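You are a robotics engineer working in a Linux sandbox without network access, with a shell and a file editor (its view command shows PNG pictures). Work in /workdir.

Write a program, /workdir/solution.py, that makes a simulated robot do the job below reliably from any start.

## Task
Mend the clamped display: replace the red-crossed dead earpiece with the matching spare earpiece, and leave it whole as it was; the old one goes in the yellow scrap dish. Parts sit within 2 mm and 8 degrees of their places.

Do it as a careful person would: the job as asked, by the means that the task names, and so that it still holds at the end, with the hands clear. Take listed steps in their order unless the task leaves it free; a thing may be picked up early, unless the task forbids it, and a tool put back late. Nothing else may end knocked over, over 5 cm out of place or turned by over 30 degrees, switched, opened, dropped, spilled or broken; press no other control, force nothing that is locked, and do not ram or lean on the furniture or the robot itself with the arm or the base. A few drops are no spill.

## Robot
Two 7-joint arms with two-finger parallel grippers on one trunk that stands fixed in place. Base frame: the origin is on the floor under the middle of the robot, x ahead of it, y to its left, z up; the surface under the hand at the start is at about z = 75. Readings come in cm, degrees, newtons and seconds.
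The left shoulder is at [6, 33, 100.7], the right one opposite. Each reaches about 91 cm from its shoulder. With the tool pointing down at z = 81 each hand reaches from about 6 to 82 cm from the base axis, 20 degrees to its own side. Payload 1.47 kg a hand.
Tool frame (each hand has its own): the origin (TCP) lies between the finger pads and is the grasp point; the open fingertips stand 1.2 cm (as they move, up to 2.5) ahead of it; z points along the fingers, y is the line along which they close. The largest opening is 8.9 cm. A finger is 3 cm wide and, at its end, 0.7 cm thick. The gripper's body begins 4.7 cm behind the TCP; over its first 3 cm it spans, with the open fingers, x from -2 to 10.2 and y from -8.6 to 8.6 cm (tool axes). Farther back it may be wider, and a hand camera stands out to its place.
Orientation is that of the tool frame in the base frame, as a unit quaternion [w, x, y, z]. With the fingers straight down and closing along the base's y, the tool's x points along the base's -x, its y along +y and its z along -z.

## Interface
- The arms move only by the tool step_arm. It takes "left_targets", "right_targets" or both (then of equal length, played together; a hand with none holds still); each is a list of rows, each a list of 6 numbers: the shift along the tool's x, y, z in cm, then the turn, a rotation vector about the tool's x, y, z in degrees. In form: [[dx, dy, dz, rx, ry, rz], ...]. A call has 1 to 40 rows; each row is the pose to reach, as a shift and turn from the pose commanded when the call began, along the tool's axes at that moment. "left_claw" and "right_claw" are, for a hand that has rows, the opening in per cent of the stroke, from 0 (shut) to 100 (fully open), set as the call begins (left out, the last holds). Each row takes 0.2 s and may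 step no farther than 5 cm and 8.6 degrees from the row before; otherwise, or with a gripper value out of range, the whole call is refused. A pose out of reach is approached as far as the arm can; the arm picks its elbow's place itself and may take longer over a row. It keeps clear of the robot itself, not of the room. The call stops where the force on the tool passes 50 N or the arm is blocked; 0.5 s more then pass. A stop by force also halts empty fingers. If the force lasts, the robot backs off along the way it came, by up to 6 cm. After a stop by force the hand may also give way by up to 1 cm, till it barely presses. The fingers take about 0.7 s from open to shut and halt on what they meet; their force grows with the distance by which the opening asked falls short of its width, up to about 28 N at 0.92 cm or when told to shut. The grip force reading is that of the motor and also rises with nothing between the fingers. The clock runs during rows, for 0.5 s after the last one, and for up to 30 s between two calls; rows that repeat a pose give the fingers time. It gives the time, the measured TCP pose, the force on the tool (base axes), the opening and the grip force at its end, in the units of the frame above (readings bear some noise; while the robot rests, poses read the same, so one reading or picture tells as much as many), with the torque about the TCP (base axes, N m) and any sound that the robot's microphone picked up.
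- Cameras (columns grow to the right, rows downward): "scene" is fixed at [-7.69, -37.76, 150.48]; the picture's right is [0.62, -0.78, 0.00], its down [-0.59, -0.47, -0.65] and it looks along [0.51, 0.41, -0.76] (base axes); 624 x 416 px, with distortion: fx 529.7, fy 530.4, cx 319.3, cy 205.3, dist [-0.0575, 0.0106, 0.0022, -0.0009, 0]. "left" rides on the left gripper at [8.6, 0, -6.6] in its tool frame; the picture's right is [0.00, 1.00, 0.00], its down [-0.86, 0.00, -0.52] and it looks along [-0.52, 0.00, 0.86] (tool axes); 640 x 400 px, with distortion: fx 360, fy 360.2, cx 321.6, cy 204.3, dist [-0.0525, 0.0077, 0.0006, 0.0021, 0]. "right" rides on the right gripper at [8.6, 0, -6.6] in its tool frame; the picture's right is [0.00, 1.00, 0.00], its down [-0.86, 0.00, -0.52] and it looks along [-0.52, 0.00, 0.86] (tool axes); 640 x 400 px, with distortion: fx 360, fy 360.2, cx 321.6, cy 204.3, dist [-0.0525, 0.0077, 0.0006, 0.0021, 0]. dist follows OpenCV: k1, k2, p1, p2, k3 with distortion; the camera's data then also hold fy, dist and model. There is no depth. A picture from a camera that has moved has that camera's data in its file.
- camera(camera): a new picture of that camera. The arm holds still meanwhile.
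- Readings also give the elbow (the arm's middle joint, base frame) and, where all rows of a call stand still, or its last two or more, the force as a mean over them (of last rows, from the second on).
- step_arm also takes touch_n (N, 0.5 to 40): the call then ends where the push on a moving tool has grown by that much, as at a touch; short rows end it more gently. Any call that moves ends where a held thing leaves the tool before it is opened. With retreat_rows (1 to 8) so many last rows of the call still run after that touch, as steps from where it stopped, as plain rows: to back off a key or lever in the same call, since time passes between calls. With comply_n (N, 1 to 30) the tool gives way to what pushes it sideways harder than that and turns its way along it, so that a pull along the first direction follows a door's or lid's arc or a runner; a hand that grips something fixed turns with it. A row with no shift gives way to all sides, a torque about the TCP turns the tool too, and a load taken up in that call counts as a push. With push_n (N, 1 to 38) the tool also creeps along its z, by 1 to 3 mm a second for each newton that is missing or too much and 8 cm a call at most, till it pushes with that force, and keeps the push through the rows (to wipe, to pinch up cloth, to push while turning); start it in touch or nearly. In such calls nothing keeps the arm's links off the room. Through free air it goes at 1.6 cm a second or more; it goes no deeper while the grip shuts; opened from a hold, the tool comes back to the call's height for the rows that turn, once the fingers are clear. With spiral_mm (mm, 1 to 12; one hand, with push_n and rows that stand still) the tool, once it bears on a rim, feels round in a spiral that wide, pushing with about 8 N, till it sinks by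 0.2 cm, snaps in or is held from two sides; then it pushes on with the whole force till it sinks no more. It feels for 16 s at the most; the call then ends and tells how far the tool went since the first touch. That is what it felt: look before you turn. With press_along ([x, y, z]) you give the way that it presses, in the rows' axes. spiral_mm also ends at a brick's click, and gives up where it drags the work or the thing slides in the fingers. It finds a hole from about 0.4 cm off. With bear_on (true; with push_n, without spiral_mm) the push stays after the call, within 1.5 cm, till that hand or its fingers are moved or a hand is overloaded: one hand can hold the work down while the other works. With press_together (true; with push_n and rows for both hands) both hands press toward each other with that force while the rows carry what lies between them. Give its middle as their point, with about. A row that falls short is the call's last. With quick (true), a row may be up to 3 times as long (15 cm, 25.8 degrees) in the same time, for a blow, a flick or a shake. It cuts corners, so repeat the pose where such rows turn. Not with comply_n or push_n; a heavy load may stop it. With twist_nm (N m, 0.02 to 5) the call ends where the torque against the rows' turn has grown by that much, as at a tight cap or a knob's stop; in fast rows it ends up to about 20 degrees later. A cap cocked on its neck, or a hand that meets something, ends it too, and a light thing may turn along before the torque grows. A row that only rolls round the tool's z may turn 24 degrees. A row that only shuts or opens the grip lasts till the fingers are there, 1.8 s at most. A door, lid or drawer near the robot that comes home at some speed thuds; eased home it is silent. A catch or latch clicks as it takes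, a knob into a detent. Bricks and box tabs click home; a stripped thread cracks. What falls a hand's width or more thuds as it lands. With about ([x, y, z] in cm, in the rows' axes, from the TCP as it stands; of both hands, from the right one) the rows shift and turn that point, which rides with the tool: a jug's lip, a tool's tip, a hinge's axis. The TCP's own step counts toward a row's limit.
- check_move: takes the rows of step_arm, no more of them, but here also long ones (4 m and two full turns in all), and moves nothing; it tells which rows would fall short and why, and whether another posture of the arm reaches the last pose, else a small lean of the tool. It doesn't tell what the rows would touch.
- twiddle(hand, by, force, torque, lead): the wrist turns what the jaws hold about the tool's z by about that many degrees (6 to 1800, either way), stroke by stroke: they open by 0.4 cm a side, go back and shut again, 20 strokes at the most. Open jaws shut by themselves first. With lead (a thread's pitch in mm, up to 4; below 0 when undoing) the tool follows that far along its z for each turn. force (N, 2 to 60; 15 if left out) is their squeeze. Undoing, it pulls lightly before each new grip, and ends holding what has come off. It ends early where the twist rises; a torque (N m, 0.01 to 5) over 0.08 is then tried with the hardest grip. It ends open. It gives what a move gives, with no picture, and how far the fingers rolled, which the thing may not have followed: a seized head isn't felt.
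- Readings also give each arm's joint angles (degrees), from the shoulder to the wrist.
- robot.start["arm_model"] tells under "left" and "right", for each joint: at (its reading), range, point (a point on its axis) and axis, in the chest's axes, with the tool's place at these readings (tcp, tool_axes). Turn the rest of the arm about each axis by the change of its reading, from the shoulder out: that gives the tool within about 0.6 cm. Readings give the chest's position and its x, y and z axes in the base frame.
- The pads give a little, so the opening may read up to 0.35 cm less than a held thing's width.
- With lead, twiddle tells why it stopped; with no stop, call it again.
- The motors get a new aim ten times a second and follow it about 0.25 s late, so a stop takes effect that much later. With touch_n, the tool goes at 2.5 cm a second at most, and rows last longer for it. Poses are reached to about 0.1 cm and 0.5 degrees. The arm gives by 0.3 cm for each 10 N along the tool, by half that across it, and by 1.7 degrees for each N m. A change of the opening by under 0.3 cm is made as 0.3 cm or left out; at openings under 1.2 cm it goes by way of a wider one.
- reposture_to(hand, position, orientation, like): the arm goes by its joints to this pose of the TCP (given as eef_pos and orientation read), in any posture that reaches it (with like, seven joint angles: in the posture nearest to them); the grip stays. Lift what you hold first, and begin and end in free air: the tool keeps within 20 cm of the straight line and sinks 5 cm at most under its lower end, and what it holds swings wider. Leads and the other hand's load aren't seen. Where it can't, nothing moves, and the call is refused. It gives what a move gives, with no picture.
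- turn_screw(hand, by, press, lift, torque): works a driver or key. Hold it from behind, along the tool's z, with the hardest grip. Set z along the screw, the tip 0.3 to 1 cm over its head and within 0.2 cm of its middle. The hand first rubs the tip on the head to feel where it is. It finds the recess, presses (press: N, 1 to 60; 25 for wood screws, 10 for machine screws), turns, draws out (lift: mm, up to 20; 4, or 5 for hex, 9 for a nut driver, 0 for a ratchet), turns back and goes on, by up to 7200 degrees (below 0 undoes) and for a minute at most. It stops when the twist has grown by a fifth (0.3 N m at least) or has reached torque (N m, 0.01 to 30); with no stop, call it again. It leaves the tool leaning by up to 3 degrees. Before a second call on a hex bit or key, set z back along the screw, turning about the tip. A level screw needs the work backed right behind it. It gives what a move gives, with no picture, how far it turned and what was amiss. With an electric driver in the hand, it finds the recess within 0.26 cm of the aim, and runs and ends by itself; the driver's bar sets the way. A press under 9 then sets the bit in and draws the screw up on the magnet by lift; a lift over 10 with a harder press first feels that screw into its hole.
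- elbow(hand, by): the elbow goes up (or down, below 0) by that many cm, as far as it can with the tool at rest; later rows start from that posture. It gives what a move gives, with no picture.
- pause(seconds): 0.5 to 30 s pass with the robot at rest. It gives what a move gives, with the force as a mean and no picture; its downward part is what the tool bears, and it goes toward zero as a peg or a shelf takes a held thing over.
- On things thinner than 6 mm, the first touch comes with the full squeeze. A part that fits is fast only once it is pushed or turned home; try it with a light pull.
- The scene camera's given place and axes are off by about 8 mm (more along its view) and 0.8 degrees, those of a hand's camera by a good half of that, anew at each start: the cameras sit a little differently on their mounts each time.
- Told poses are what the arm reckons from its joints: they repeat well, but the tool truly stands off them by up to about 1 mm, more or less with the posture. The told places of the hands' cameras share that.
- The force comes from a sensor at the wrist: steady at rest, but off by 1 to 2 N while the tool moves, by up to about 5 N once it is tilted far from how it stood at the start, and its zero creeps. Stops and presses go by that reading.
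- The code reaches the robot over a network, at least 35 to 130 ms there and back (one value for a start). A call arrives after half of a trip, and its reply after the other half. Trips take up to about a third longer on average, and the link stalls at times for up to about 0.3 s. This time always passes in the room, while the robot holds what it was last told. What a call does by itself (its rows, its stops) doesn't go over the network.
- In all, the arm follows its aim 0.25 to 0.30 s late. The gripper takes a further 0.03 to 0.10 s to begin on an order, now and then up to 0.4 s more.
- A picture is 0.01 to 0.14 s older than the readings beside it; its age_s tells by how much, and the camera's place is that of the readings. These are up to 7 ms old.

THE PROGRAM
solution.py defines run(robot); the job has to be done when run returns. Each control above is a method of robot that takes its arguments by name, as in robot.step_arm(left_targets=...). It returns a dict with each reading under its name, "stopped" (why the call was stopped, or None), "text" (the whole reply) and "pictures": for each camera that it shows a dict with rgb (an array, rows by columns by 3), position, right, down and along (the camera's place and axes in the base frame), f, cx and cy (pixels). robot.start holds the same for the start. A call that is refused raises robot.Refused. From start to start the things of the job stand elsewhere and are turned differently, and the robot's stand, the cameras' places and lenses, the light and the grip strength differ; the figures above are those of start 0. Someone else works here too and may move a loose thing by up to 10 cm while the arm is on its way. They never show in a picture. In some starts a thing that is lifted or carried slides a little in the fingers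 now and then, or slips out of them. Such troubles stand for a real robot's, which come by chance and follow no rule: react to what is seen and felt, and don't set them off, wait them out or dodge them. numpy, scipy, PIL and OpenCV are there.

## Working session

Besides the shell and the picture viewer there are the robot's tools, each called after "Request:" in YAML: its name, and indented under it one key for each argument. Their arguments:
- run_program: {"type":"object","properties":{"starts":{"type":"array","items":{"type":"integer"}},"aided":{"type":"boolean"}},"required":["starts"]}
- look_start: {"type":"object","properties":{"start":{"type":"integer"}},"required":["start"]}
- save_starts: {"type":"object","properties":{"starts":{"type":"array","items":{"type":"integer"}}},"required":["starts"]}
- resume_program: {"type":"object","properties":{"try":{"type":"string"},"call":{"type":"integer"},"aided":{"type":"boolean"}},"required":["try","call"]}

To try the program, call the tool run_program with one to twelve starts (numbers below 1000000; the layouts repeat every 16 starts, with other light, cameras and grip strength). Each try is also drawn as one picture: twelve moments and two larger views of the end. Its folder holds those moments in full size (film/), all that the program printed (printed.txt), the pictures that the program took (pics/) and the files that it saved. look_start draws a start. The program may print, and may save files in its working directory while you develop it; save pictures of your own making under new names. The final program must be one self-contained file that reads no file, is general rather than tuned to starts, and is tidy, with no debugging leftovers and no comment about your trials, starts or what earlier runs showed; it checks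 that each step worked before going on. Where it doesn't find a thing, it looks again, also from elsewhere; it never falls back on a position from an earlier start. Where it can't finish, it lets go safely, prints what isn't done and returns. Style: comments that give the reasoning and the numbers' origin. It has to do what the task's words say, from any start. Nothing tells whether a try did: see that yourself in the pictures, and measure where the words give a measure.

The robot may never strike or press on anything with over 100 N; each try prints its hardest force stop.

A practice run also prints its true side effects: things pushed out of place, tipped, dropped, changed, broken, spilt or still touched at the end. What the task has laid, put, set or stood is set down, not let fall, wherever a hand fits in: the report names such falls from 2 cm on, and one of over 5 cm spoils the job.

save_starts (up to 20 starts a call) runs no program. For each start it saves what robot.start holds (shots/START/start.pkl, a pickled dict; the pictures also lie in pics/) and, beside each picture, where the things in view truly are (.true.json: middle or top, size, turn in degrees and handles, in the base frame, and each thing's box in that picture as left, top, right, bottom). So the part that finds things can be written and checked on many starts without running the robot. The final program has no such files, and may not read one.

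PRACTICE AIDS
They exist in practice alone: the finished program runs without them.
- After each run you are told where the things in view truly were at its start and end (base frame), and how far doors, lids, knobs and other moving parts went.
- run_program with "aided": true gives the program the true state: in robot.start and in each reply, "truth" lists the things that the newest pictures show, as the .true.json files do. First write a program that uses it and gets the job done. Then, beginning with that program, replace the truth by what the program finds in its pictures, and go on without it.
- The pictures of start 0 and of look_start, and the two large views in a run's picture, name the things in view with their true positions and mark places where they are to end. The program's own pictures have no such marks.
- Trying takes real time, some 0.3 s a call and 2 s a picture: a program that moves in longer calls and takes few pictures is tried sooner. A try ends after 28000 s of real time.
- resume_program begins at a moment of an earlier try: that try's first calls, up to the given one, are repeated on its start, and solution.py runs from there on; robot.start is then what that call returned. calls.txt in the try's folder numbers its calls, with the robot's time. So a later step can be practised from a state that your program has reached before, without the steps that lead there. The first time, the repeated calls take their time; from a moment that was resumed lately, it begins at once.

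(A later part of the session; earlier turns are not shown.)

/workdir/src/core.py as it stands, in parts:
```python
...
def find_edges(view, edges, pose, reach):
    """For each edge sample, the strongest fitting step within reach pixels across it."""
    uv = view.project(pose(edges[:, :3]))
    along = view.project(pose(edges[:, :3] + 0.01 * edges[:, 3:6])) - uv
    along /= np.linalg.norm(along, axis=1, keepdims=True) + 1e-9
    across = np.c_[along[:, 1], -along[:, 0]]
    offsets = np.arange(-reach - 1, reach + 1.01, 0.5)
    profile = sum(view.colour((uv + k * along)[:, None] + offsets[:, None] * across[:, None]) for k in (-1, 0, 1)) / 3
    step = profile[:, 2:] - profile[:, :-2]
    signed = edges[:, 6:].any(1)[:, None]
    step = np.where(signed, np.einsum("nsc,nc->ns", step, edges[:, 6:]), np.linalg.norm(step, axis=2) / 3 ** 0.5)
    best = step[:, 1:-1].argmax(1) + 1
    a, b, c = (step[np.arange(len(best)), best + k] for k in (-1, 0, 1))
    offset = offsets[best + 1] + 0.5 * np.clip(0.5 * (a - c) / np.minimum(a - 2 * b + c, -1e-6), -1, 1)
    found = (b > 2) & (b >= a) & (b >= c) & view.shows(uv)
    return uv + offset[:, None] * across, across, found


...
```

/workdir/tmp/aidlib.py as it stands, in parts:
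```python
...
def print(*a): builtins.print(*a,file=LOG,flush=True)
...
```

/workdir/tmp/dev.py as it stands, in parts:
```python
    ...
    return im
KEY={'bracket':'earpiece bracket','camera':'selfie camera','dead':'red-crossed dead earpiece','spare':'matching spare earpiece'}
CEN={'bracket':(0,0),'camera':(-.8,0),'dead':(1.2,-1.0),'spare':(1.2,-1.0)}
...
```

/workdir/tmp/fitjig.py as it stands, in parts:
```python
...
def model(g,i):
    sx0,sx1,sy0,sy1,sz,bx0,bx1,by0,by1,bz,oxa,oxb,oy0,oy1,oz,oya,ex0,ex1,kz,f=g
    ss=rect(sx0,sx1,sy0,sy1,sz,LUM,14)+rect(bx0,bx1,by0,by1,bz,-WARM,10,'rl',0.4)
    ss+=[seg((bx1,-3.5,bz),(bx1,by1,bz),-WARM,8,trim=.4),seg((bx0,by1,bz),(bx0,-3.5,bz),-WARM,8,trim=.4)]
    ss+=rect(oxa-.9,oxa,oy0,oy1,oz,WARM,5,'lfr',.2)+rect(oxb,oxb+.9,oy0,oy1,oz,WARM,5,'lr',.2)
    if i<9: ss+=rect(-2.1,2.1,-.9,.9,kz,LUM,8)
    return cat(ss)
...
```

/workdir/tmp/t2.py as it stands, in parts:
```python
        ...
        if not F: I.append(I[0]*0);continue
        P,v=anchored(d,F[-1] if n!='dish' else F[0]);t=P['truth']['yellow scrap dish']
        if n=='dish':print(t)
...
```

View /workdir/tmp/a.png

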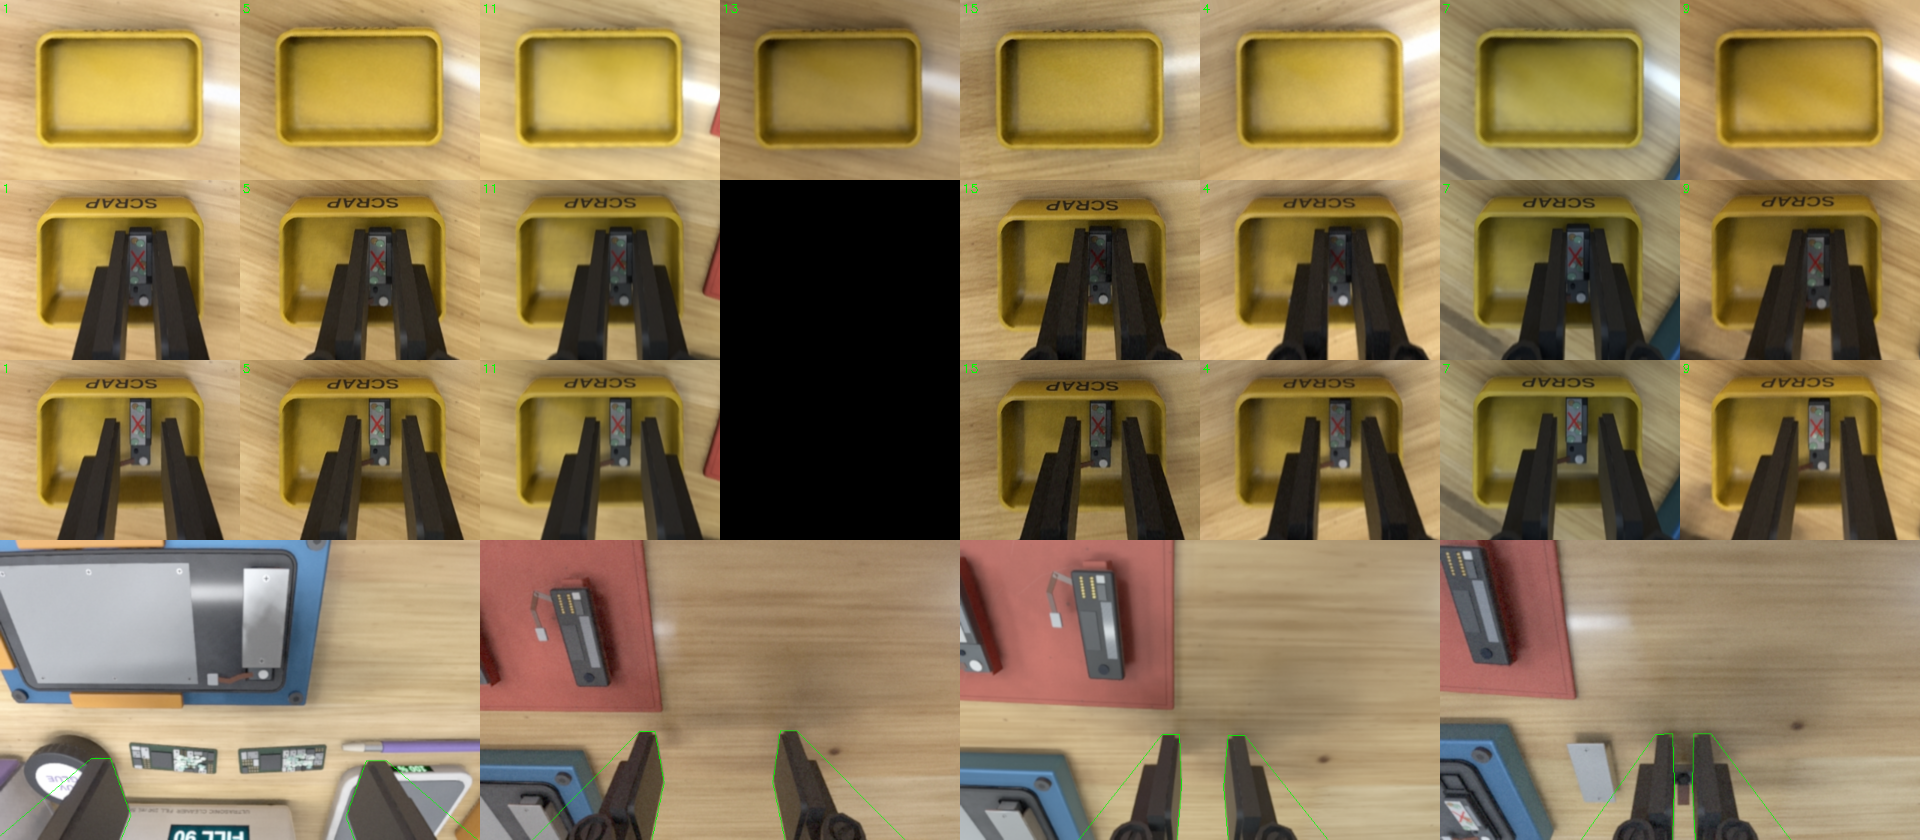

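```bash
cd /workdir; cat > src/vision.py <<'E'
"""Swap the dead earpiece of a clamped display for the matching spare.

The earpiece lies under the selfie camera's flex, and both lie under a bracket. So the bracket
and the camera come off, the earpieces are swapped, and the two go back and are pressed home.

The right hand does all of it, guided by its own camera. The pockets leave 0.1 cm of play, which
is no more than the arm's own error. Therefore the fingers and the parts are both measured against
the clamp within one picture, and each move of a part is checked by a look and redone if it failed.

Lengths are in cm and angles in degrees. Places are in the clamp's frame: the origin is on the floor
of the display under the bracket's middle, x points away from the robot, y to its left, z up.
"""
from dataclasses import dataclass

import cv2
import numpy as np
from scipy.spatial.transform import Rotation


# ---------------------------------------------------------------- frames and pictures

def turn(rotvec):
    return Rotation.from_rotvec(rotvec, degrees=True).as_matrix()


def wrap(angle, period=360):
    return (angle + period / 2) % period - period / 2


class Pose:
    """A rigid frame: its origin p, and its axes as the columns of R."""

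    def __init__(self, p=(0, 0, 0), R=np.eye(3)):
        self.p, self.R = np.array(p, float), np.array(R, float)

    @staticmethod
    def level(p, yaw=0.0):
        return Pose(p, turn([0, 0, yaw]))

    def __mul__(self, other):
        return Pose(self(other.p), self.R @ other.R)

    def __call__(self, points):
        return np.asarray(points, float) @ self.R.T + self.p

    def at_height(self, z):
        return Pose([*self.p[:2], z], self.R)

    @property
    def inverse(self):
        return Pose(-self.R.T @ self.p, self.R.T)

    @property
    def yaw(self):
        return np.degrees(np.arctan2(self.R[1, 0], self.R[0, 0]))

    @property
    def tilt(self):
        return np.degrees(np.arccos(np.clip(self.R[2, 2], -1, 1)))


def finger_length(opening):
    """How far past the TCP the pads' lower edges are seen; the fingers swing back as they open."""
    return np.interp(opening, [0, 1.3, 2.7, 3.6, 5.3, 8.9], [2.1, 2.195, 2.185, 2.125, 1.915, 0.915])


class View:
    """A picture of the hand camera. Its pose (x right, y down, z ahead) starts out in the tool's frame."""

    def __init__(self, picture, mount, opening, gain=1.0):
        self.rgb = cv2.GaussianBlur((picture["rgb"] * gain).astype(np.float32), (0, 0), 0.7)
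        self.pose, self.opening = mount, opening
        self.focal = np.array([picture["f"], picture.get("fy", picture["f"])])
        self.centre = np.array([picture["cx"], picture["cy"]])
        self.dist = picture.get("dist", np.zeros(5))
        self.usable = np.zeros(self.rgb.shape[:2], np.uint8)
        self.usable[3:-3, 3:-3] = 1

    def mask_fingers(self):
        """Rule out what the fingers cover: they are 3.2 wide, 0.7 thick at the tip and 2 thick 6 further back."""
        for side in (-1, 1):
            corners = np.array([(x, side * (self.opening / 2 + out), finger_length(self.opening) - back)
                                for x in (-1.6, 1.6) for out, back in ((0, 0), (0.7, 0), (0, 6), (2, 6))])
            cv2.fillConvexPoly(self.usable, cv2.convexHull(self.project(corners).round().astype(np.int32)), 0)

    def project(self, points):
        c = (points - self.pose.p) @ self.pose.R
        depth = np.maximum(c[..., 2], 1e-3)
        x, y = np.clip(c[..., 0] / depth, -1.5, 1.5), np.clip(c[..., 1] / depth, -1.5, 1.5)
        k1, k2, p1, p2, k3 = self.dist
        r2 = x * x + y * y
        s = 1 + r2 * (k1 + r2 * (k2 + r2 * k3))
        bent = [x * s + 2 * p1 * x * y + p2 * (r2 + 2 * x * x), y * s + 2 * p2 * x * y + p1 * (r2 + 2 * y * y)]
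        return np.stack(bent, -1) * self.focal + self.centre

    def shows(self, uv):
        column, row = np.moveaxis(np.clip(uv.round(), 0, np.array(self.usable.shape[::-1]) - 1).astype(int), -1, 0)
        return self.usable[row, column] > 0

    def colour(self, uv):
        """Colours at a two-dimensional array of pixel places."""
        return cv2.remap(self.rgb, uv.astype(np.float32), None, cv2.INTER_CUBIC, borderMode=cv2.BORDER_REPLICATE)

    def mean_colour(self, points):
        return self.colour(self.project(points)[None])[0].mean(0)


# ---------------------------------------------------------------- what the things look like

# An edge's contrast weighs red, green and blue. The sum is higher on the edge's left, which is the
# inside of a box or disc. EITHER stands for an outline whose background may be lighter or darker.
LIGHT = np.array([1, 1, 1]) / 3
WARM = np.array([0.5, 0, -0.5])
YELLOW = np.array([0.25, 0.25, -0.7])
EITHER = np.zeros(3)


def line(a, b, contrast, count=6, trim=0.1):
    """Samples of a straight edge, as rows of point, direction and contrast."""
    a, b = np.array(a, float), np.array(b, float)
    length = np.linalg.norm(b - a)
    along = (b - a) / length
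    return np.array([np.r_[a + s * along, along, contrast] for s in np.linspace(trim, length - trim, count)])


def box(x0, x1, y0, y1, z, contrast, sides="rfln", spacing=0.25, trim=0.1):
    """Samples of a level rectangle's right, far, left and near sides."""
    ends = {"r": ((x0, y0), (x1, y0)), "f": ((x1, y0), (x1, y1)), "l": ((x1, y1), (x0, y1)), "n": ((x0, y1), (x0, y0))}
    return np.vstack([line((*a, z), (*b, z), contrast, max(2, round(np.hypot(*np.subtract(a, b)) / spacing)), trim)
                      for a, b in (ends[side] for side in sides)])


def disc(x, y, z, radius, contrast, count):
    a = np.arange(count) * 2 * np.pi / count
    return np.array([np.r_[x + radius * c, y + radius * s, z, -s, c, 0, contrast] for c, s in zip(np.cos(a), np.sin(a))])


def patch(x0, x1, y0, y1, z):
    return np.array([(x, y, z) for x in np.linspace(x0, x1, 4) for y in np.linspace(y0, y1, 3)])


def finger_edges(opening):
    """The dark fingers' tips and outer sides, on the face that the camera sees (tool frame)."""
    x, y, z = 1.6, opening / 2 + 0.7, finger_length(opening)
    return np.vstack([line((x, y, z), (x, y - 0.45, z), -LIGHT, 5), line((x, 0.45 - y, z), (x, -y, z), -LIGHT, 5),
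                      line((x, y, z - 1.3), (x, y, z), -LIGHT, 8), line((x, -y, z), (x, -y, z - 1.3), -LIGHT, 8)])


@dataclass(eq=False)
class Thing:
    """A model. A part's frame is the clamp's while the part is in its seat, so its foot is at z = 0."""
    name: str
    edges: np.ndarray
    tints: list             # (points, least, most): bounds on their (red - green) / (red + green)
    cell: float = 0.08      # step of the search for it
    width: float = 0.0      # across the fingers
    grip_x: float = 0.0     # where the fingers' middle goes


GREY = (-0.06, 0.06)

# All sizes were measured on the things themselves, in close pictures from known places.
SHIELD_MIDDLE = patch(-1, 0.5, -11, -8.5, 0.03)
CLAMP = Thing("clamp", np.vstack([
    box(-2.21, 3.41, -11.55, -3.11, 0.035, LIGHT, spacing=0.3),             # the display's metal shield
    box(-3.77, 4.945, -13.7, 2.64, -0.37, -WARM, "rl", 0.6, 0.4),           # the blue plate's ends
    box(-3.77, 4.945, -3.5, 2.64, -0.37, -WARM, "fn", 0.75, 0.4),           # its sides, clear of the jaws
    box(-3.73, -2.83, -10.02, -4.03, 0.1, WARM, "f", 0.5, 0.2)]),           # the near orange jaw
    [], cell=0.25)
DISH = Thing("scrap dish", np.vstack([
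    box(-2.9, 2.9, -4.2, 4.2, 1.6, YELLOW, spacing=0.7, trim=0.8),          # the rim, outside and inside
    box(-2.6, 2.6, -3.9, 3.9, 1.6, -LIGHT, spacing=0.7, trim=0.8)]),
    [], cell=0.15)
BRACKET = Thing("bracket", box(-2.1, 2.1, -0.885, 0.885, 0.745, EITHER, spacing=0.22),
                [(patch(-1.4, 1.4, -0.6, 0.6, 0.745), *GREY)], width=1.77)
# The camera is held by the fingers' far end, so that they stay clear of the earpiece next to it.
CAMERA = Thing("selfie camera", np.vstack([
    disc(-1.505, 0, 0.57, 0.34, -LIGHT, 12)[2:-1],                          # the lens, but for where the flex begins
    box(-1.98, -1.05, -0.46, 0.46, 0.53, EITHER, "rl", 0.2),                # its cube
    box(-1.05, 0.35, -0.3, 0.3, 0.58, EITHER, "rfl", 0.17)]),               # the brown flex
    [(patch(-0.8, 0.1, -0.12, 0.12, 0.58), 0.08, 0.45), (patch(-1.65, -1.4, -0.12, 0.12, 0.57), -0.2, 0.08)],
    cell=0.06, width=0.92, grip_x=-2.5)
# Of the spares, only the matching one has the dead one's plate, dots and connector.
EARPIECE = np.vstack([
    box(-0.65, 1.68, -0.565, 0.252, 0.45, LIGHT, "fln", 0.2),               # the bright plate
    box(-0.65, 1.68, -0.565, 0.252, 0.45, EITHER, "r", 0.3),
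    disc(2.645, 0.137, 0.4, 0.23, LIGHT, 10),                               # the two sensors
    disc(2.167, -0.26, 0.305, 0.124, -LIGHT, 4),
    box(2.67, 3.31, -2.57, -2.065, 0.32, EITHER, "rfl")])                   # the connector
CROSS = patch(0.4, 0.6, -0.2, -0.1, 0.45)
DEAD = Thing("dead earpiece", EARPIECE, [(CROSS, 0.09, 1)], width=1.2, grip_x=0.65)
SPARE = Thing("spare earpiece", EARPIECE, [(CROSS, *GREY)], width=1.2, grip_x=0.65)


# ---------------------------------------------------------------- finding them in pictures

def find_edges(view, edges, pose, reach):
    """For each sample, the strongest fitting step within reach pixels across its edge, and its height."""
    uv = view.project(pose(edges[:, :3]))
    along = view.project(pose(edges[:, :3] + 0.01 * edges[:, 3:6])) - uv
    along /= np.linalg.norm(along, axis=1, keepdims=True) + 1e-9
    across = np.c_[along[:, 1], -along[:, 0]]
    offsets = np.arange(-reach - 1, reach + 1.01, 0.5)
    profile = sum(view.colour((uv + k * along)[:, None] + offsets[:, None] * across[:, None]) for k in (-1, 0, 1)) / 3
    step = profile[:, 2:] - profile[:, :-2]
    signed = edges[:, 6:].any(1)[:, None]
    step = np.where(signed, np.einsum("nsc,nc->ns", step, edges[:, 6:]), np.sqrt((step ** 2).mean(2)))
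    best = step[:, 1:-1].argmax(1) + 1
    a, b, c = (step[np.arange(len(best)), best + k] for k in (-1, 0, 1))
    peak = offsets[best + 1] + 0.5 * np.clip(0.5 * (a - c) / np.minimum(a - 2 * b + c, -1e-6), -1, 1)
    return uv + peak[:, None] * across, across, b * ((b >= a) & (b >= c) & view.shows(uv))


def fit(sights, guess, doubt, reaches=(6, 4, 3, 2, 2)):
    """The pose that lays the edges onto the pictures; sights is a list of (view, edges).

    doubt tells how far the guess may be off: along x, y and z, then turned about them.
    """
    def moved(d):
        return Pose(guess.p + d[:3], turn(d[3:]) @ guess.R)

    def misses(d):
        pose = moved(d)
        return np.concatenate([((view.project(pose(edges[:, :3])) - uv) * across).sum(1)
                               for (view, edges), (uv, across, _) in zip(sights, matches)])

    d, stiffness = np.zeros(6), 1 / np.array(doubt, float) ** 2
    for reach in reaches:
        matches = [find_edges(view, edges, moved(d), reach) for view, edges in sights]
        found = np.concatenate([height for *_, height in matches]) > 2     # grey levels per pixel; below is grain
        J = np.stack([misses(d + 1e-4 * e) - misses(d) for e in np.eye(6)], 1) / 1e-4
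        for _ in range(4):
            miss = misses(d)
            weight = found / (1 + (miss / max(0.5, reach / 4)) ** 2) / 0.5 ** 2    # edges are good to 0.5 pixel
            d = d - np.linalg.solve(J.T @ (J * weight[:, None]) + np.diag(stiffness), J.T @ (weight * miss) + stiffness * d)
    return moved(d)


def support(view, edges, pose, least_shown=0.6):
    """The share of the samples in sight that have an edge within a pixel; 0 if too few are in sight."""
    expected = view.project(pose(edges[:, :3]))
    shown = view.shows(expected)
    uv, _, height = find_edges(view, edges, pose, 2)
    good = (height > 2) & (np.linalg.norm(uv - expected, axis=1) < 1)
    return good[shown].mean() if shown.mean() >= least_shown else 0.0


def tints_agree(view, thing, pose):
    for points, least, most in thing.tints:
        red, green, _ = view.mean_colour(pose(points))
        if not least < (red - green) / (red + green + 1) < most:
            return False
    return True


def candidates(view, thing, around, span, yaws, count=6):
    """The best level poses within span of a point, by sliding the model over the picture as seen from above."""
    edges, cell = thing.edges, thing.cell
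    middle = edges[:, :3].mean(0)
    inner, margin = int(span / cell), int(np.linalg.norm(edges[:, :3] - middle, axis=1).max() / cell) + 2
    steps = np.arange(-inner - margin, inner + margin + 1) * cell
    x, y = np.meshgrid(around[0] + steps, around[1] + steps, indexing="ij")
    uv = view.project(np.dstack([x, y, np.full_like(x, around[2] + middle[2])]))
    slopes = np.array(np.gradient(cv2.GaussianBlur(view.colour(uv), (0, 0), 1), axis=(0, 1)))
    # Only a slope's direction counts, so light and shade don't matter; the 2 keeps grain from counting.
    slopes *= (view.shows(uv) / (np.sqrt((slopes ** 2).sum(0).mean(2)) + 2))[..., None]
    answers, size = {}, 2 * inner + 1
    best, best_yaw = np.zeros((size, size), np.float32), np.zeros((size, size))
    for yaw in yaws:
        R, total = turn([0, 0, yaw]), np.zeros_like(best)
        for edge in edges:
            i, j = margin + np.round(R[:2] @ (edge[:3] - middle) / cell).astype(int)
            heading = round((np.degrees(np.arctan2(edge[4], edge[3])) + yaw) / 22.5) % 16
            key = (heading, *edge[6:])
            if key not in answers:
                rise = np.tensordot(turn([0, 0, 22.5 * heading])[:2, 1], slopes, 1)
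                answers[key] = (rise @ edge[6:] if edge[6:].any() else np.sqrt((rise ** 2).mean(2))).astype(np.float32)
            total += answers[key][i:i + size, j:j + size]
        best_yaw[total > best] = yaw
        best = np.maximum(best, total)
    peaks = np.argwhere((best > 0) & (best == cv2.dilate(best, np.ones((9, 9), np.uint8))))
    for i, j in peaks[np.argsort(-best[tuple(peaks.T)])[:count]]:
        place = [x[margin + i, 0], y[0, margin + j], around[2]]
        yield Pose.level(place, best_yaw[i, j]) * Pose([-middle[0], -middle[1], 0]), best[i, j] / len(edges)
E
cat > tmp/dv.py <<'E'
import sys,pickle,glob,os,time
sys.path.insert(0,'/workdir/src')
from vision import *
np.set_printoptions(precision=2,suppress=True,linewidth=170)
def load(f): return pickle.load(open(sorted(glob.glob(f))[0],'rb'))
import core
M={k:Pose(v.p,v.R) for k,v in pickle.load(open('/workdir/tmp/mounts.pkl','rb')).items()}
RUNS=[d for d in sorted(glob.glob('/workdir/runs/01[13]_start*')) if not d.endswith('011_start11')]
def bpos(P): return np.r_[np.round(np.array(P['truth']['cleaner lid']['centre'][:2])-[20.1,-5.5],1),76.73]
KEY={'bracket':'earpiece bracket','camera':'selfie camera','dead':'red-crossed dead earpiece','spare':'matching spare earpiece'}
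CEN={'bracket':(0,0),'camera':(-.8,0),'dead':(1.2,-1.0),'spare':(1.2,-1.0)}
TH={'bracket':BRACKET,'camera':CAMERA,'dead':DEAD,'spare':SPARE,'dish':DISH}
def truthpose(P,k):
    if k=='dish':
        t=P['truth']['yellow scrap dish'];return Pose.level(np.r_[t['centre'][:2],75]-bpos(P),(t['yaw']+180)%180-90)
    t=P['truth'][KEY[k]];th=(t['yaw']+90+180)%360-180
    return Pose.level(np.r_[np.array(t['centre'][:2])-turn([0,0,th])[:2,:2]@CEN[k],t['foot_top_z'][0]]-bpos(P),th)
def files(d,n): return sorted(glob.glob(d+f'/*_{n}.pkl'))
G={}
def anchored(d,f,prev=None):
    if d not in G:
        G[d]=1.;P,v=anchored(d,files(d,'jig')[0]);c=v.mean_colour(SHIELD_MIDDLE);G[d]=c.mean()/c
    P=pickle.load(open(f,'rb'));v=View(P,M[d],P['w'],G[d]);v.mask_fingers()
    v.pose=Pose(P['tcp'],P['R'])*v.pose
    c=fit([(v,CLAMP.edges)],Pose(bpos(P)),[.3,.3,.3,.6,.6,.6],(9,6,4,3,2))
    v.sup=support(v,CLAMP.edges,c,.3);v.shown=v.shows(v.project(c(CLAMP.edges[:,:3]))).mean()
    if v.sup<.6: c=prev or Pose(bpos(P))
    v.c=c
    v.pose=c.inverse*v.pose;v.hand=c.inverse*Pose(P['tcp'],P['R'])
    return P,v
def gam(im,g=.6): return (255*(np.clip(im[:,:,::-1],0,255)/255.)**g).astype(np.uint8)
def ortho(view,pose,x0,x1,y0,y1,z,res):
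    X,Y=np.meshgrid(np.arange(x0,x1,res),np.arange(y0,y1,res),indexing='ij')
    return view.colour(view.project(pose(np.stack([X,Y,X*0+z],-1))))
def draw(view,edges,pose,sc=2):
    im=cv2.resize(gam(view.rgb,.7),None,fx=sc,fy=sc,interpolation=cv2.INTER_CUBIC)
    for a in view.project(pose(edges[:,:3])): cv2.circle(im,tuple(np.round((a+.5)*sc-.5).astype(int)),1,(0,255,0),-1)
    return im
def red(v,pts):
    r,g,b=v.mean_colour(pts);return (r-g)/(r+g+1)
E
cat > tmp/t3.py <<'E'
import sys;sys.path.insert(0,'/workdir/tmp')
from dv import *
# true vs. false candidates
for k,n,i in [a.split(':') for a in sys.argv[1:]]:
    T=TH[k];out=[]
    for d in RUNS:
        F=files(d,n)
        if len(F)<=int(i):continue
        P,v=anchored(d,F[int(i)]);tp=truthpose(P,k);t0=time.time()
        tr=[0,0]+[9]*len(T.tints);fa=[0,0];rank=-1
        for r,(c,s) in enumerate(candidates(v,T,tp.p+[2,-3,0],12,np.arange(-180,180,7.5))):
            p=fit([(v,T.edges)],c,[.5,.5,.3,3,3,10]);su=support(v,T.edges,p)
            if np.linalg.norm((p.p-tp.p)[:2])<.6:
                if rank<0: rank=r;tr=[s,su]+[red(v,p(t[0])) for t in T.tints]
            elif tints_agree(v,T,p) and su+s>sum(fa): fa=[s,su]
        out.append([rank]+tr+fa+[time.time()-t0])
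    out=np.array(out);print(k,n,i,'rank,s,su,tints,false s,su,time');print('  min',out.min(0),'\n  med',np.median(out,0),'\n  max',out.max(0))
E
python3 tmp/t3.py bracket:bracket_look:0 bracket:bracket_look:1 camera:camera_look:0 camera:camera_look:1 dead:dead_look:0 spare:spare_look:0 spare:spare_seated:0 spare:over:0 dish:dish:0 bracket:over:0 camera:dead_look:0
```

```text
bracket bracket_look 0 rank,s,su,tints,false s,su,time
  min [0.   0.83 0.94 0.   0.72 0.91 0.22] 
  med [0.   0.86 0.98 0.01 0.79 0.96 0.23] 
  max [0.   0.88 0.98 0.02 0.81 1.   0.34]
bracket bracket_look 1 rank,s,su,tints,false s,su,time
  min [0.   0.71 0.96 0.   0.68 0.7  0.21] 
  med [0.   0.8  0.98 0.01 0.71 0.81 0.22] 
  max [0.   0.84 1.   0.02 0.75 0.89 0.23]
camera camera_look 0 rank,s,su,tints,false s,su,time
  min [ 0.    0.82  1.    0.28 -0.1   0.    0.    0.35] 
  med [ 0.    0.84  1.    0.3  -0.06  0.    0.    0.37] 
  max [ 0.    0.86  1.    0.32 -0.04  0.    0.    0.41]
camera camera_look 1 rank,s,su,tints,false s,su,time
  min [ 0.    0.79  0.97  0.28 -0.08  0.    0.    0.34] 
  med [ 0.    0.84  1.    0.3  -0.05  0.    0.    0.35] 
  max [ 0.    0.86  1.    0.32 -0.02  0.72  0.41  0.37]
dead dead_look 0 rank,s,su,tints,false s,su,time
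  min [0.   0.8  0.98 0.47 0.55 0.51 0.28] 
  med [0.   0.82 1.   0.53 0.58 0.58 0.31] 
  max [0.   0.83 1.   0.58 0.61 0.62 0.41]
spare spare_look 0 rank,s,su,tints,false s,su,time
  min [ 0.    0.8   1.   -0.    0.53  0.56  0.27] 
  med [0.   0.85 1.   0.   0.55 0.59 0.27] 
  max [0.   0.87 1.   0.01 0.57 0.68 0.28]
spare spare_seated 0 rank,s,su,tints,false s,su,time
  min [ 0.    0.84  1.   -0.    0.57  0.46  0.26] 
  med [0.   0.88 1.   0.   0.65 0.59 0.27] 
  max [0.   0.89 1.   0.02 0.69 0.7  0.28]
spare over 0 rank,s,su,tints,false s,su,time
  min [0.   0.57 1.   0.   0.   0.   0.25] 
  med [0.   0.72 1.   0.01 0.51 0.38 0.27] 
  max [0.   0.86 1.   0.01 0.54 0.74 0.38]
dish dish 0 rank,s,su,tints,false s,su,time
  min [0.   0.75 0.88 0.4  0.49 0.12] 
  med [0.   0.82 0.91 0.45 0.54 0.12] 
  max [0.   0.87 0.99 0.52 0.62 0.13]
bracket over 0 rank,s,su,tints,false s,su,time
  min [ 0.    0.93  0.98 -0.    0.77  0.83  0.19] 
  med [0.   0.93 1.   0.01 0.79 0.98 0.2 ] 
  max [0.   0.94 1.   0.02 0.8  1.   0.26]
camera dead_look 0 rank,s,su,tints,false s,su,time
  min [-1.    0.    0.    0.28 -0.01  0.    0.    0.35] 
  med [-1.    0.    0.    9.    9.    0.    0.    0.44] 
  max [1.   0.73 0.84 9.   9.   0.71 0.56 0.57]
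```

```bash
cd /workdir; python3 - <<'E'
s=open('src/vision.py').read()
s=s.replace("EITHER = np.zeros(3)","STEEL = np.array([-0.4, 0, 1])      # bare metal is bluer than wood and lighter than black plastic\nEITHER = np.zeros(3)")
s=s.replace('''BRACKET = Thing("bracket", box(-2.1, 2.1, -0.885, 0.885, 0.745, EITHER, spacing=0.22),
                [(patch(-1.4, 1.4, -0.6, 0.6, 0.745), *GREY)], width=1.77)''','''BRACKET = Thing("bracket", np.vstack([
    box(-2.1, 2.1, -0.885, 0.885, 0.745, STEEL, "rl", 0.35),
    box(-2.1, 2.1, -0.885, 0.885, 0.745, STEEL, "fn", 0.15)]),
    [(patch(-1.4, 1.4, -0.6, 0.6, 0.745), *GREY)], width=1.77)''')
open('src/vision.py','w').write(s)
E
python3 tmp/t3.py bracket:bracket_look:0 bracket:bracket_look:1 bracket:over:0 bracket:bracket_pressed:0 bracket:spare_seated:0
cat > tmp/t2.py <<'E'
import sys;sys.path.insert(0,'/workdir/tmp')
from dv import *
for d in RUNS:
    P=load(d+'/00_*.pkl');v=View(P,Pose(core.Rotation and (8.6,0,-6.6),Rotation.from_matrix(np.c_[[0,1,0],[-.856,0,-.517],[-.517,0,.856]]).as_matrix()),P['w']);v.mask_fingers();v.pose=Pose(P['tcp'],P['R'])*v.pose
    t0=time.time();o=[]
    for c,s in candidates(v,CLAMP,[52,-12,76.73],30,np.arange(-30,31,3),3):
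        p=fit([(v,CLAMP.edges)],c,[1,1,.3,.5,.5,3]);o.append([s,support(v,CLAMP.edges,p),*(p.p-bpos(P)),p.yaw])
    print(d[-8:],np.array(o[0]),np.array(o)[1:,:2].ravel(),round(time.time()-t0,2))
E
python3 tmp/t2.py
```

```text
bracket bracket_look 0 rank,s,su,tints,false s,su,time
  min [-1.    0.    0.    9.    0.    0.    0.16] 
  med [-1.    0.    0.    9.    0.54  0.56  0.23] 
  max [-1.    0.    0.    9.    0.58  0.69  0.33]
bracket bracket_look 1 rank,s,su,tints,false s,su,time
  min [0.   0.98 0.9  0.   0.   0.   0.16] 
  med [0.   1.04 1.   0.01 0.62 0.58 0.17] 
  max [0.   1.17 1.   0.02 0.7  0.77 0.23]
bracket over 0 rank,s,su,tints,false s,su,time
  min [-1.    0.    0.    9.    0.56  0.5   0.17] 
  med [-1.    0.    0.    9.    0.62  0.6   0.18] 
  max [-1.    0.    0.    9.    0.82  0.65  0.25]
bracket bracket_pressed 0 rank,s,su,tints,false s,su,time
  min [-1.    0.    0.    9.    0.    0.    0.17] 
  med [-1.    0.    0.    9.    0.54  0.54  0.18] 
  max [-1.    0.    0.    9.    0.6   0.7   0.25]
bracket spare_seated 0 rank,s,su,tints,false s,su,time
  min [0.   1.18 1.   0.   0.   0.   0.17] 
  med [0.   1.27 1.   0.01 0.49 0.4  0.18] 
  max [0.   1.31 1.   0.01 0.63 0.6  0.18]
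1_start1 [ 0.79  0.98 -0.19 -0.21  0.68 -0.74] [0.43 0.55 0.42 0.56] 0.31
1_start2 [ 0.8   0.99  0.66  0.46 -0.47  0.22] [0.45 0.59 0.38 0.42] 0.24
1_start5 [0.84 0.97 0.07 0.24 0.17 0.58] [0.47 0.58 0.44 0.53] 0.24
_start10 [ 0.71  0.93  0.19 -0.28 -0.59  0.15] [0.4  0.5  0.35 0.39] 0.24
_start11 [ 0.77  1.    0.3   0.01  0.16 -0.73] [0.49 0.51 0.45 0.55] 0.32
_start12 [ 0.81  0.82  0.25  0.03 -0.2   0.55] [0.37 0.36 0.34 0.3 ] 0.25
_start13 [ 0.68  0.94 -0.04  0.4   0.32 -0.05] [0.39 0.49 0.36 0.38] 0.26
_start14 [ 0.81  0.82  0.5   0.39 -0.55  0.45] [0.39 0.35 0.38 0.43] 0.24
_start15 [ 0.83  0.82  0.12  0.22  0.06 -0.53] [0.37 0.45 0.34 0.3 ] 0.24
3_start3 [ 0.75  0.97 -0.04 -0.16 -0.3  -0.36] [0.36 0.49 0.36 0.45] 0.31
3_start4 [ 0.77  0.97  0.42  0.11 -0.43 -0.57] [0.39 0.43 0.38 0.33] 0.25
3_start6 [ 0.83  1.    0.47  0.25 -0.11 -0.09] [0.47 0.56 0.38 0.39] 0.25
3_start7 [ 0.82  1.    0.28  0.17 -0.5  -0.27] [0.39 0.38 0.38 0.56] 0.24
3_start8 [ 0.83  1.    0.05  0.37 -0.59 -0.08] [0.45 0.61 0.39 0.4 ] 0.24
3_start9 [ 0.82  0.82  0.01 -0.78  0.21 -0.53] [0.39 0.39 0.36 0.3 ] 0.29
```

```bash
cd /workdir; python3 - <<'E'
s=open('src/vision.py').read()
s=s.replace("""                answers[key] = (rise @ edge[6:] if edge[6:].any() else np.sqrt((rise ** 2).mean(2))).astype(np.float32)
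""","""                strength = np.sqrt((rise ** 2).mean(2))
                answer = np.clip(2 * rise @ edge[6:], -strength, strength) if edge[6:].any() else strength
                answers[key] = answer.astype(np.float32)
""")
open('src/vision.py','w').write(s)
E
python3 tmp/t3.py bracket:bracket_look:0 bracket:bracket_look:1 bracket:over:0 bracket:bracket_pressed:0 bracket:spare_seated:0 camera:camera_look:0 camera:camera_look:1 dead:dead_look:0 spare:spare_look:0 dish:dish:0 ; python3 tmp/t2.py | cut -c1-90 | head -5
```

```text
bracket bracket_look 0 rank,s,su,tints,false s,su,time
  min [0.   0.78 0.96 0.   0.51 0.46 0.23] 
  med [0.   0.81 1.   0.01 0.53 0.54 0.24] 
  max [0.   0.83 1.   0.02 0.63 0.69 0.26]
bracket bracket_look 1 rank,s,su,tints,false s,su,time
  min [0.   0.72 0.9  0.   0.49 0.38 0.22] 
  med [0.   0.8  1.   0.01 0.58 0.65 0.23] 
  max [0.   0.84 1.   0.02 0.65 0.75 0.25]
bracket over 0 rank,s,su,tints,false s,su,time
  min [ 0.    0.87  1.   -0.    0.51  0.52  0.22] 
  med [0.   0.92 1.   0.01 0.54 0.62 0.25] 
  max [0.   0.93 1.   0.02 0.57 0.71 0.4 ]
bracket bracket_pressed 0 rank,s,su,tints,false s,su,time
  min [0.   0.73 0.9  0.   0.51 0.48 0.23] 
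  med [0.   0.79 0.98 0.01 0.53 0.54 0.25] 
  max [0.   0.87 1.   0.02 0.57 0.65 0.44]
bracket spare_seated 0 rank,s,su,tints,false s,su,time
  min [0.   0.81 1.   0.   0.51 0.62 0.22] 
  med [0.   0.82 1.   0.01 0.59 0.73 0.23] 
  max [0.   0.85 1.   0.01 0.61 0.84 0.45]
camera camera_look 0 rank,s,su,tints,false s,su,time
  min [ 0.    0.82  1.    0.28 -0.1   0.    0.    0.48] 
  med [ 0.    0.84  1.    0.3  -0.06  0.    0.    0.54] 
  max [ 0.    0.86  1.    0.32 -0.04  0.    0.    0.62]
camera camera_look 1 rank,s,su,tints,false s,su,time
  min [ 0.    0.8   0.97  0.28 -0.08  0.    0.    0.47] 
  med [ 0.    0.84  1.    0.3  -0.05  0.    0.    0.5 ] 
  max [ 0.    0.86  1.    0.32 -0.02  0.    0.    0.69]
dead dead_look 0 rank,s,su,tints,false s,su,time
  min [0.   0.81 0.98 0.47 0.55 0.51 0.42] 
  med [0.   0.83 1.   0.53 0.59 0.58 0.49] 
  max [0.   0.85 1.   0.58 0.62 0.63 0.61]
spare spare_look 0 rank,s,su,tints,false s,su,time
  min [ 0.    0.81  1.   -0.    0.55  0.56  0.41] 
  med [0.   0.85 1.   0.   0.57 0.59 0.44] 
  max [0.   0.88 1.   0.01 0.59 0.68 0.5 ]
dish dish 0 rank,s,su,tints,false s,su,time
  min [0.   0.77 0.88 0.42 0.43 0.17] 
  med [0.   0.82 0.91 0.47 0.54 0.18] 
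  max [0.   0.86 0.99 0.52 0.63 0.19]
1_start1 [ 0.82  0.98 -0.19 -0.21  0.68 -0.75] [0.47 0.56 0.47 0.55] 0.31
1_start2 [ 0.86  0.99  0.66  0.46 -0.47  0.22] [0.51 0.59 0.42 0.32] 0.45
1_start5 [0.87 0.97 0.07 0.24 0.17 0.58] [0.53 0.58 0.48 0.53] 0.46
_start10 [ 0.74  0.93  0.19 -0.28 -0.59  0.15] [0.4  0.5  0.38 0.38] 0.44
_start11 [ 0.84  1.    0.3   0.01  0.16 -0.73] [0.59 0.51 0.49 0.55] 0.45
```

```bash
cd /workdir; cat > tmp/t4.py <<'E'
import sys;sys.path.insert(0,'/workdir/tmp')
from dv import *
for k,n1,n2,i in [a.split(':') for a in sys.argv[1:]]:
    T=TH[k];out=[];i=int(i)
    for d in RUNS:
        F1,F2=files(d,n1),files(d,n2)
        if min(len(F1),len(F2))<=max(i,0):continue
        P,v=anchored(d,F1[i]);P2,v2=anchored(d,F2[i],v.c);tp=truthpose(P,k)
        if np.linalg.norm(truthpose(P2,k).p-tp.p)>.3: continue
        g=Pose(tp.p+(tp.p-v.pose.p)*.03,tp.R)
        p1=fit([(v,T.edges)],g,[.5,.5,.5,3,3,10])
        p=fit([(v,T.edges),(v2,T.edges)],p1,[.5,.5,.5,5,5,5],(9,6,4,3,2,2))
        rv=Rotation.from_matrix(tp.R.T@p.R).as_rotvec(degrees=True)
        out.append([*(p1.p-tp.p),*(p.p-tp.p),*rv,support(v,T.edges,p),support(v2,T.edges,p),v.sup,v.shown,v2.sup,v2.shown])
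    out=np.array(out);print(k,n1,i,len(out),'single xyz | two xyz rot | sup sup | clamp sup shown x2');print('  min',out.min(0),'\n  med',np.median(out,0),'\n  max',out.max(0))
E
python3 tmp/t4.py bracket:bracket_look:bracket_hover:0 bracket:bracket_look:bracket_hover:1 camera:camera_look:camera_hover:0 camera:camera_look:camera_hover:1 dead:dead_look:dead_hover:0 spare:spare_look:spare_hover:0 spare:spare_seated:spare_put:0 camera:camera_pressed:camera_put:-1 bracket:bracket_pressed:bracket_put:-1
```

```text
bracket bracket_look 0 15 single xyz | two xyz rot | sup sup | clamp sup shown x2
  min [ 0.01 -0.02 -0.09 -0.01 -0.02 -0.01 -1.42 -1.16 -0.22  0.94  0.83  0.95  0.72  0.94  0.64] 
  med [ 0.04 -0.01 -0.03  0.03 -0.01  0.01 -0.42 -0.69 -0.1   1.    0.96  0.98  0.84  0.97  0.77] 
  max [ 0.08  0.01  0.05  0.04 -0.    0.06  0.36 -0.27 -0.04  1.    0.96  1.    0.91  0.99  0.82]
bracket bracket_look 1 13 single xyz | two xyz rot | sup sup | clamp sup shown x2
  min [ 0.04 -0.06 -0.26 -0.01 -0.09 -0.18 -2.07 -1.47 -0.48  0.52  0.42  0.89  0.35  0.    0.25] 
  med [ 0.1   0.03 -0.18  0.05 -0.01 -0.08 -0.18 -1.03  0.19  0.94  0.98  0.94  0.42  0.98  0.36] 
  max [ 0.15  0.11 -0.05  0.11  0.1   0.02  1.07 -0.12  0.62  1.    1.    1.    0.48  1.    0.43]
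camera camera_look 0 15 single xyz | two xyz rot | sup sup | clamp sup shown x2
  min [-0.01 -0.02  0.05  0.02 -0.02  0.04 -1.8  -2.9  -0.06  1.    0.97  0.95  0.78  0.93  0.68] 
  med [ 0.03 -0.01  0.08  0.03 -0.02  0.06 -0.94 -2.21  0.11  1.    1.    0.97  0.89  0.93  0.74] 
  max [ 0.05 -0.01  0.14  0.06 -0.01  0.08 -0.43 -1.64  0.24  1.    1.    0.99  0.93  0.97  0.8 ]
camera camera_look 1 14 single xyz | two xyz rot | sup sup | clamp sup shown x2
  min [-0.01 -0.13 -0.24 -0.12 -0.13 -0.03 -3.06 -2.72 -0.53  0.85  0.41  0.    0.16  0.    0.09] 
  med [ 0.11 -0.   -0.08  0.02 -0.    0.04 -0.39 -2.31  0.07  0.99  0.92  0.    0.2   0.    0.12] 
  max [ 0.18  0.05  0.09  0.11  0.05  0.19  1.79 -1.74  0.27  1.    0.97  0.98  0.88  0.94  0.76]
dead dead_look 0 15 single xyz | two xyz rot | sup sup | clamp sup shown x2
  min [-0.06 -0.02 -0.09 -0.11 -0.03  0.02 -0.12 -0.3  -0.17  0.98  1.    0.96  0.64  0.96  0.66] 
  med [ 0.01  0.   -0.   -0.    0.    0.03  0.19 -0.02 -0.03  1.    1.    0.99  0.79  0.98  0.8 ] 
  max [0.04 0.01 0.07 0.01 0.01 0.05 0.43 0.29 0.1  1.   1.   0.99 0.88 1.   0.88]
spare spare_look 0 14 single xyz | two xyz rot | sup sup | clamp sup shown x2
  min [-0.1  -0.05 -0.15 -0.12 -0.05 -0.04 -0.08 -0.1  -0.52  1.    0.88  0.89  0.36  0.    0.  ] 
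  med [-0.03 -0.02 -0.04 -0.07 -0.02  0.04  0.21  0.29 -0.06  1.    0.98  0.92  0.59  0.    0.04] 
  max [ 0.01  0.02  0.06 -0.01  0.03  0.16  0.79  1.26  0.54  1.    1.    1.    0.73  1.    0.34]
spare spare_seated 0 14 single xyz | two xyz rot | sup sup | clamp sup shown x2
  min [-0.08 -0.04 -0.1  -0.1  -0.04  0.02 -0.05 -0.18 -0.14  1.    1.    0.98  0.63  0.95  0.69] 
  med [-0.01  0.01 -0.01 -0.02  0.01  0.04  0.2   0.09 -0.05  1.    1.    0.99  0.74  0.97  0.82] 
  max [0.03 0.03 0.23 0.01 0.03 0.23 5.8  0.3  0.38 1.   1.   1.   0.87 1.   0.88]
camera camera_pressed -1 13 single xyz | two xyz rot | sup sup | clamp sup shown x2
  min [-0.01 -0.01  0.04 -0.14 -0.03  0.12 -2.34 -2.   -0.2   0.9   0.92  0.95  0.77  0.92  0.71] 
  med [ 0.03 -0.01  0.07 -0.11 -0.01  0.29 -0.5  -1.27  0.11  0.97  1.    0.97  0.9   0.93  0.74] 
  max [ 0.06  0.01  0.13 -0.01  0.03  0.32  1.33 -0.56  0.79  1.    1.    0.99  0.93  0.96  0.8 ]
bracket bracket_pressed -1 13 single xyz | two xyz rot | sup sup | clamp sup shown x2
  min [ 0.   -0.02 -0.09 -0.11 -0.06  0.1  -2.9  -0.95 -0.43  0.5   0.65  0.95  0.72  0.94  0.68] 
  med [ 0.03 -0.01 -0.   -0.05 -0.02  0.24 -0.4   0.35 -0.1   0.73  0.83  0.98  0.83  0.97  0.78] 
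  max [ 0.07 -0.    0.06  0.    0.02  0.27  0.37  2.    0.12  0.96  0.96  1.    0.91  0.99  0.83]
```

```bash
cd /workdir; sed -i 's/box(-1.05, 0.35, -0.3, 0.3, 0.58, EITHER, "rfl", 0.17)/box(-1.05, 0.38, -0.3, 0.3, 0.63, EITHER, "rfl", 0.17)/' src/vision.py
cat > tmp/t5.py <<'E'
import sys;sys.path.insert(0,'/workdir/tmp')
from dv import *
DOWN=np.diag([-1.,1,-1])
I=[]
for k,n,i in [a.split(':') for a in sys.argv[1:]]:
    T=TH[k];out=[];i=int(i);row=[]
    for d in RUNS:
        F=files(d,n)
        if len(F)<=max(i,0) or (k!='spare' and i==-1 and len(F)<2):continue
        P,v=anchored(d,F[i]);t=P['truth'][KEY[k]];tp=truthpose(P,k)
        tips=v.hand*Pose([0,0,2.49],DOWN)
        g=tips*Pose([-T.grip_x,0,0])
        E=T.edges
        best=None
        for dx in (0,-.3,.3,-.6,.6):
            p=fit([(v,E)],g*Pose([dx,0,0]),[.4,.05,.08,.5,2,.7],(6,4,3,2,2));su=support(v,E,p,.2)
            if best is None or su>best[0]+.05: best=su,p
        su,p=best
        rel=g.inverse*p;rv=Rotation.from_matrix(rel.R).as_rotvec(degrees=True)
        out.append([*(p.p-tp.p),*rel.p,*rv,su,v.shows(v.project(p(E[:,:3]))).mean(),t['tilt']])
        row.append(draw(v,E,p,2)[480:740,550:740] if 1 else 0)
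    out=np.array(out);print(k,n,i,len(out),'err xyz | rel xyz rot | sup shown tilt');print('  min',out.min(0),'\n  med',np.median(out,0),'\n  max',out.max(0))
    while len(row)<10: row.append(row[0]*0)
    I.append(np.hstack(row[:10]))
cv2.imwrite('tmp/a.png',np.vstack(I))
E
python3 tmp/t5.py bracket:bracket_held:-1 camera:camera_held:-1 spare:spare_held:-1 camera:camera_held:0
cat > tmp/t2.py <<'E'
import sys;sys.path.insert(0,'/workdir/tmp')
from dv import *
T=BRACKET
for d in RUNS:
    F1,F2=files(d,'bracket_look'),files(d,'bracket_hover')
    if len(F2)<2: continue
    P,v=anchored(d,F1[1]);P2,v2=anchored(d,F2[1],v.c);tp=truthpose(P,'bracket')
    p1=fit([(v,T.edges)],tp,[.5,.5,.5,3,3,10]);p=fit([(v,T.edges),(v2,T.edges)],p1,[.5,.5,.5,5,5,5],(9,6,4,3,2,2))
    print(d[-8:],p1.p-tp.p,p.p-tp.p,np.array([support(v,T.edges,p),support(v2,T.edges,p),v.sup,v.shown,v2.sup,v2.shown]),v.c.p-bpos(P),v2.c.p-bpos(P),Rotation.from_matrix(v.c.R).as_rotvec(degrees=True),Rotation.from_matrix(v2.c.R).as_rotvec(degrees=True))
E
python3 tmp/t2.py
```

```text
bracket bracket_held -1 13 err xyz | rel xyz rot | sup shown tilt
  min [-0.11 -0.05  0.03 -0.13 -0.01 -0.07 -0.32 -4.06 -0.28  0.85  0.54  0.  ] 
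  med [-0.01 -0.    0.09 -0.03  0.    0.03 -0.1  -2.26  0.11  1.    0.58  0.  ] 
  max [0.07 0.05 0.15 0.06 0.02 0.09 0.26 0.5  0.39 1.   0.62 0.  ]
camera camera_held -1 13 err xyz | rel xyz rot | sup shown tilt
  min [-0.19 -0.05 -0.03 -0.18 -0.01 -0.08 -0.05 -0.72 -0.19  0.79  0.74  0.  ] 
  med [-0.12  0.01  0.04 -0.07  0.   -0.03 -0.    0.05  0.11  0.9   0.74  0.  ] 
  max [0.04 0.04 0.15 0.03 0.01 0.02 0.04 1.   0.39 0.97 0.74 2.  ]
spare spare_held -1 14 err xyz | rel xyz rot | sup shown tilt
  min [-0.13 -0.07 -0.11 -0.11 -0.   -0.08 -0.12 -1.13 -0.26  0.79  0.76  0.  ] 
  med [ 0.01  0.01  0.04  0.    0.01 -0.04  0.02 -0.07 -0.05  0.85  0.84  1.  ] 
  max [0.06 0.04 0.13 0.06 0.02 0.01 0.12 1.43 0.09 0.93 0.84 2.  ]
camera camera_held 0 15 err xyz | rel xyz rot | sup shown tilt
  min [-0.39 -0.15 -0.01 -0.35 -0.02 -0.1  -0.04 -2.11 -0.16  0.72  0.74  0.  ] 
  med [-0.13 -0.04  0.07 -0.15 -0.01 -0.06 -0.    0.51  0.05  0.93  0.74  0.  ] 
  max [-0.06  0.06  0.25 -0.07  0.   -0.02  0.03  1.38  0.38  1.    0.74  1.  ]
1_start1 [ 0.09  0.11 -0.16] [0.04 0.1  0.02] [0.88 0.98 0.91 0.36 0.   0.28] [-0.01 -0.1  -0.06] [-0.01 -0.1  -0.06] [ 0.38 -0.47  0.43] [ 0.38 -0.47  0.43]
1_start2 [ 0.08  0.03 -0.23] [-0.01 -0.02 -0.04] [0.96 0.98 0.93 0.48 1.   0.43] [-0.03 -0.02  0.03] [-0.03  0.03  0.03] [ 0.11  0.67 -0.11] [ 0.08  0.55 -0.18]
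1_start5 [ 0.1   0.06 -0.22] [ 0.05  0.01 -0.11] [0.56 1.   0.94 0.42 0.91 0.36] [ 0.03 -0.03 -0.11] [ 0.04  0.02 -0.01] [ 0.66 -0.48  0.61] [0.28 0.03 0.19]
_start10 [ 0.06  0.1  -0.15] [ 0.05  0.08 -0.12] [1.   0.83 0.95 0.42 0.95 0.36] [ 0.03 -0.13 -0.07] [ 0.05 -0.1  -0.04] [ 0.53 -0.33  0.23] [ 0.32 -0.04 -0.01]
_start11 [ 0.11  0.07 -0.14] [ 0.11  0.07 -0.13] [1.   0.5  0.89 0.42 0.98 0.36] [-0.03 -0.06 -0.05] [-0.04  0.04  0.03] [ 0.45 -0.23  0.43] [ 0.    0.36 -0.22]
_start12 [ 0.13 -0.06 -0.18] [ 0.07 -0.09 -0.05] [0.79 0.92 0.94 0.42 0.98 0.36] [-0.    0.03  0.  ] [-0.03  0.08  0.08] [-0.02  0.13  0.14] [ 0.07  0.16 -0.09]
_start14 [ 0.03  0.   -0.11] [ 0.01 -0.01 -0.05] [1.   1.   1.   0.47 1.   0.42] [ 0.02 -0.01 -0.05] [-0.04  0.01 -0.01] [ 0.1  -0.47  0.05] [-0.01 -0.44 -0.12]
_start15 [ 0.11  0.08 -0.25] [ 0.09  0.07 -0.18] [0.94 0.42 0.9  0.41 0.98 0.36] [-0.01  0.01  0.03] [-0.03  0.11  0.13] [ 0.66 -0.44  0.5 ] [ 0.15  0.33 -0.25]
3_start3 [ 0.05 -0.01 -0.17] [ 0.01 -0.03 -0.06] [0.96 1.   1.   0.4  1.   0.34] [-0.01  0.03  0.02] [-0.04  0.07  0.05] [-0.2   0.46 -0.23] [ 0.02  0.33 -0.3 ]
3_start6 [ 0.12  0.   -0.14] [ 0.1  -0.03 -0.08] [0.67 0.98 0.97 0.45 0.98 0.38] [ 0.01 -0.06 -0.03] [0.   0.02 0.03] [ 0.4  -0.46  0.4 ] [-0.01 -0.15 -0.08]
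3_start7 [ 0.12  0.01 -0.19] [ 0.08 -0.01 -0.09] [1.   0.98 0.99 0.45 1.   0.38] [-0.05 -0.01  0.01] [-0.07  0.03  0.04] [-0.13  0.23 -0.2 ] [ 0.12  0.17 -0.36]
3_start8 [ 0.15  0.03 -0.24] [ 0.1  -0.05 -0.12] [0.52 1.   0.93 0.45 0.97 0.39] [-0.03 -0.04 -0.03] [-0.03  0.03  0.04] [ 0.57 -0.14  0.37] [ 0.02  0.44 -0.28]
3_start9 [ 0.05  0.09 -0.04] [0.02 0.07 0.02] [0.98 1.   0.91 0.35 0.   0.25] [ 0.03 -0.16 -0.07] [ 0.03 -0.16 -0.07] [0.03 0.08 0.07] [0.03 0.08 0.07]
```

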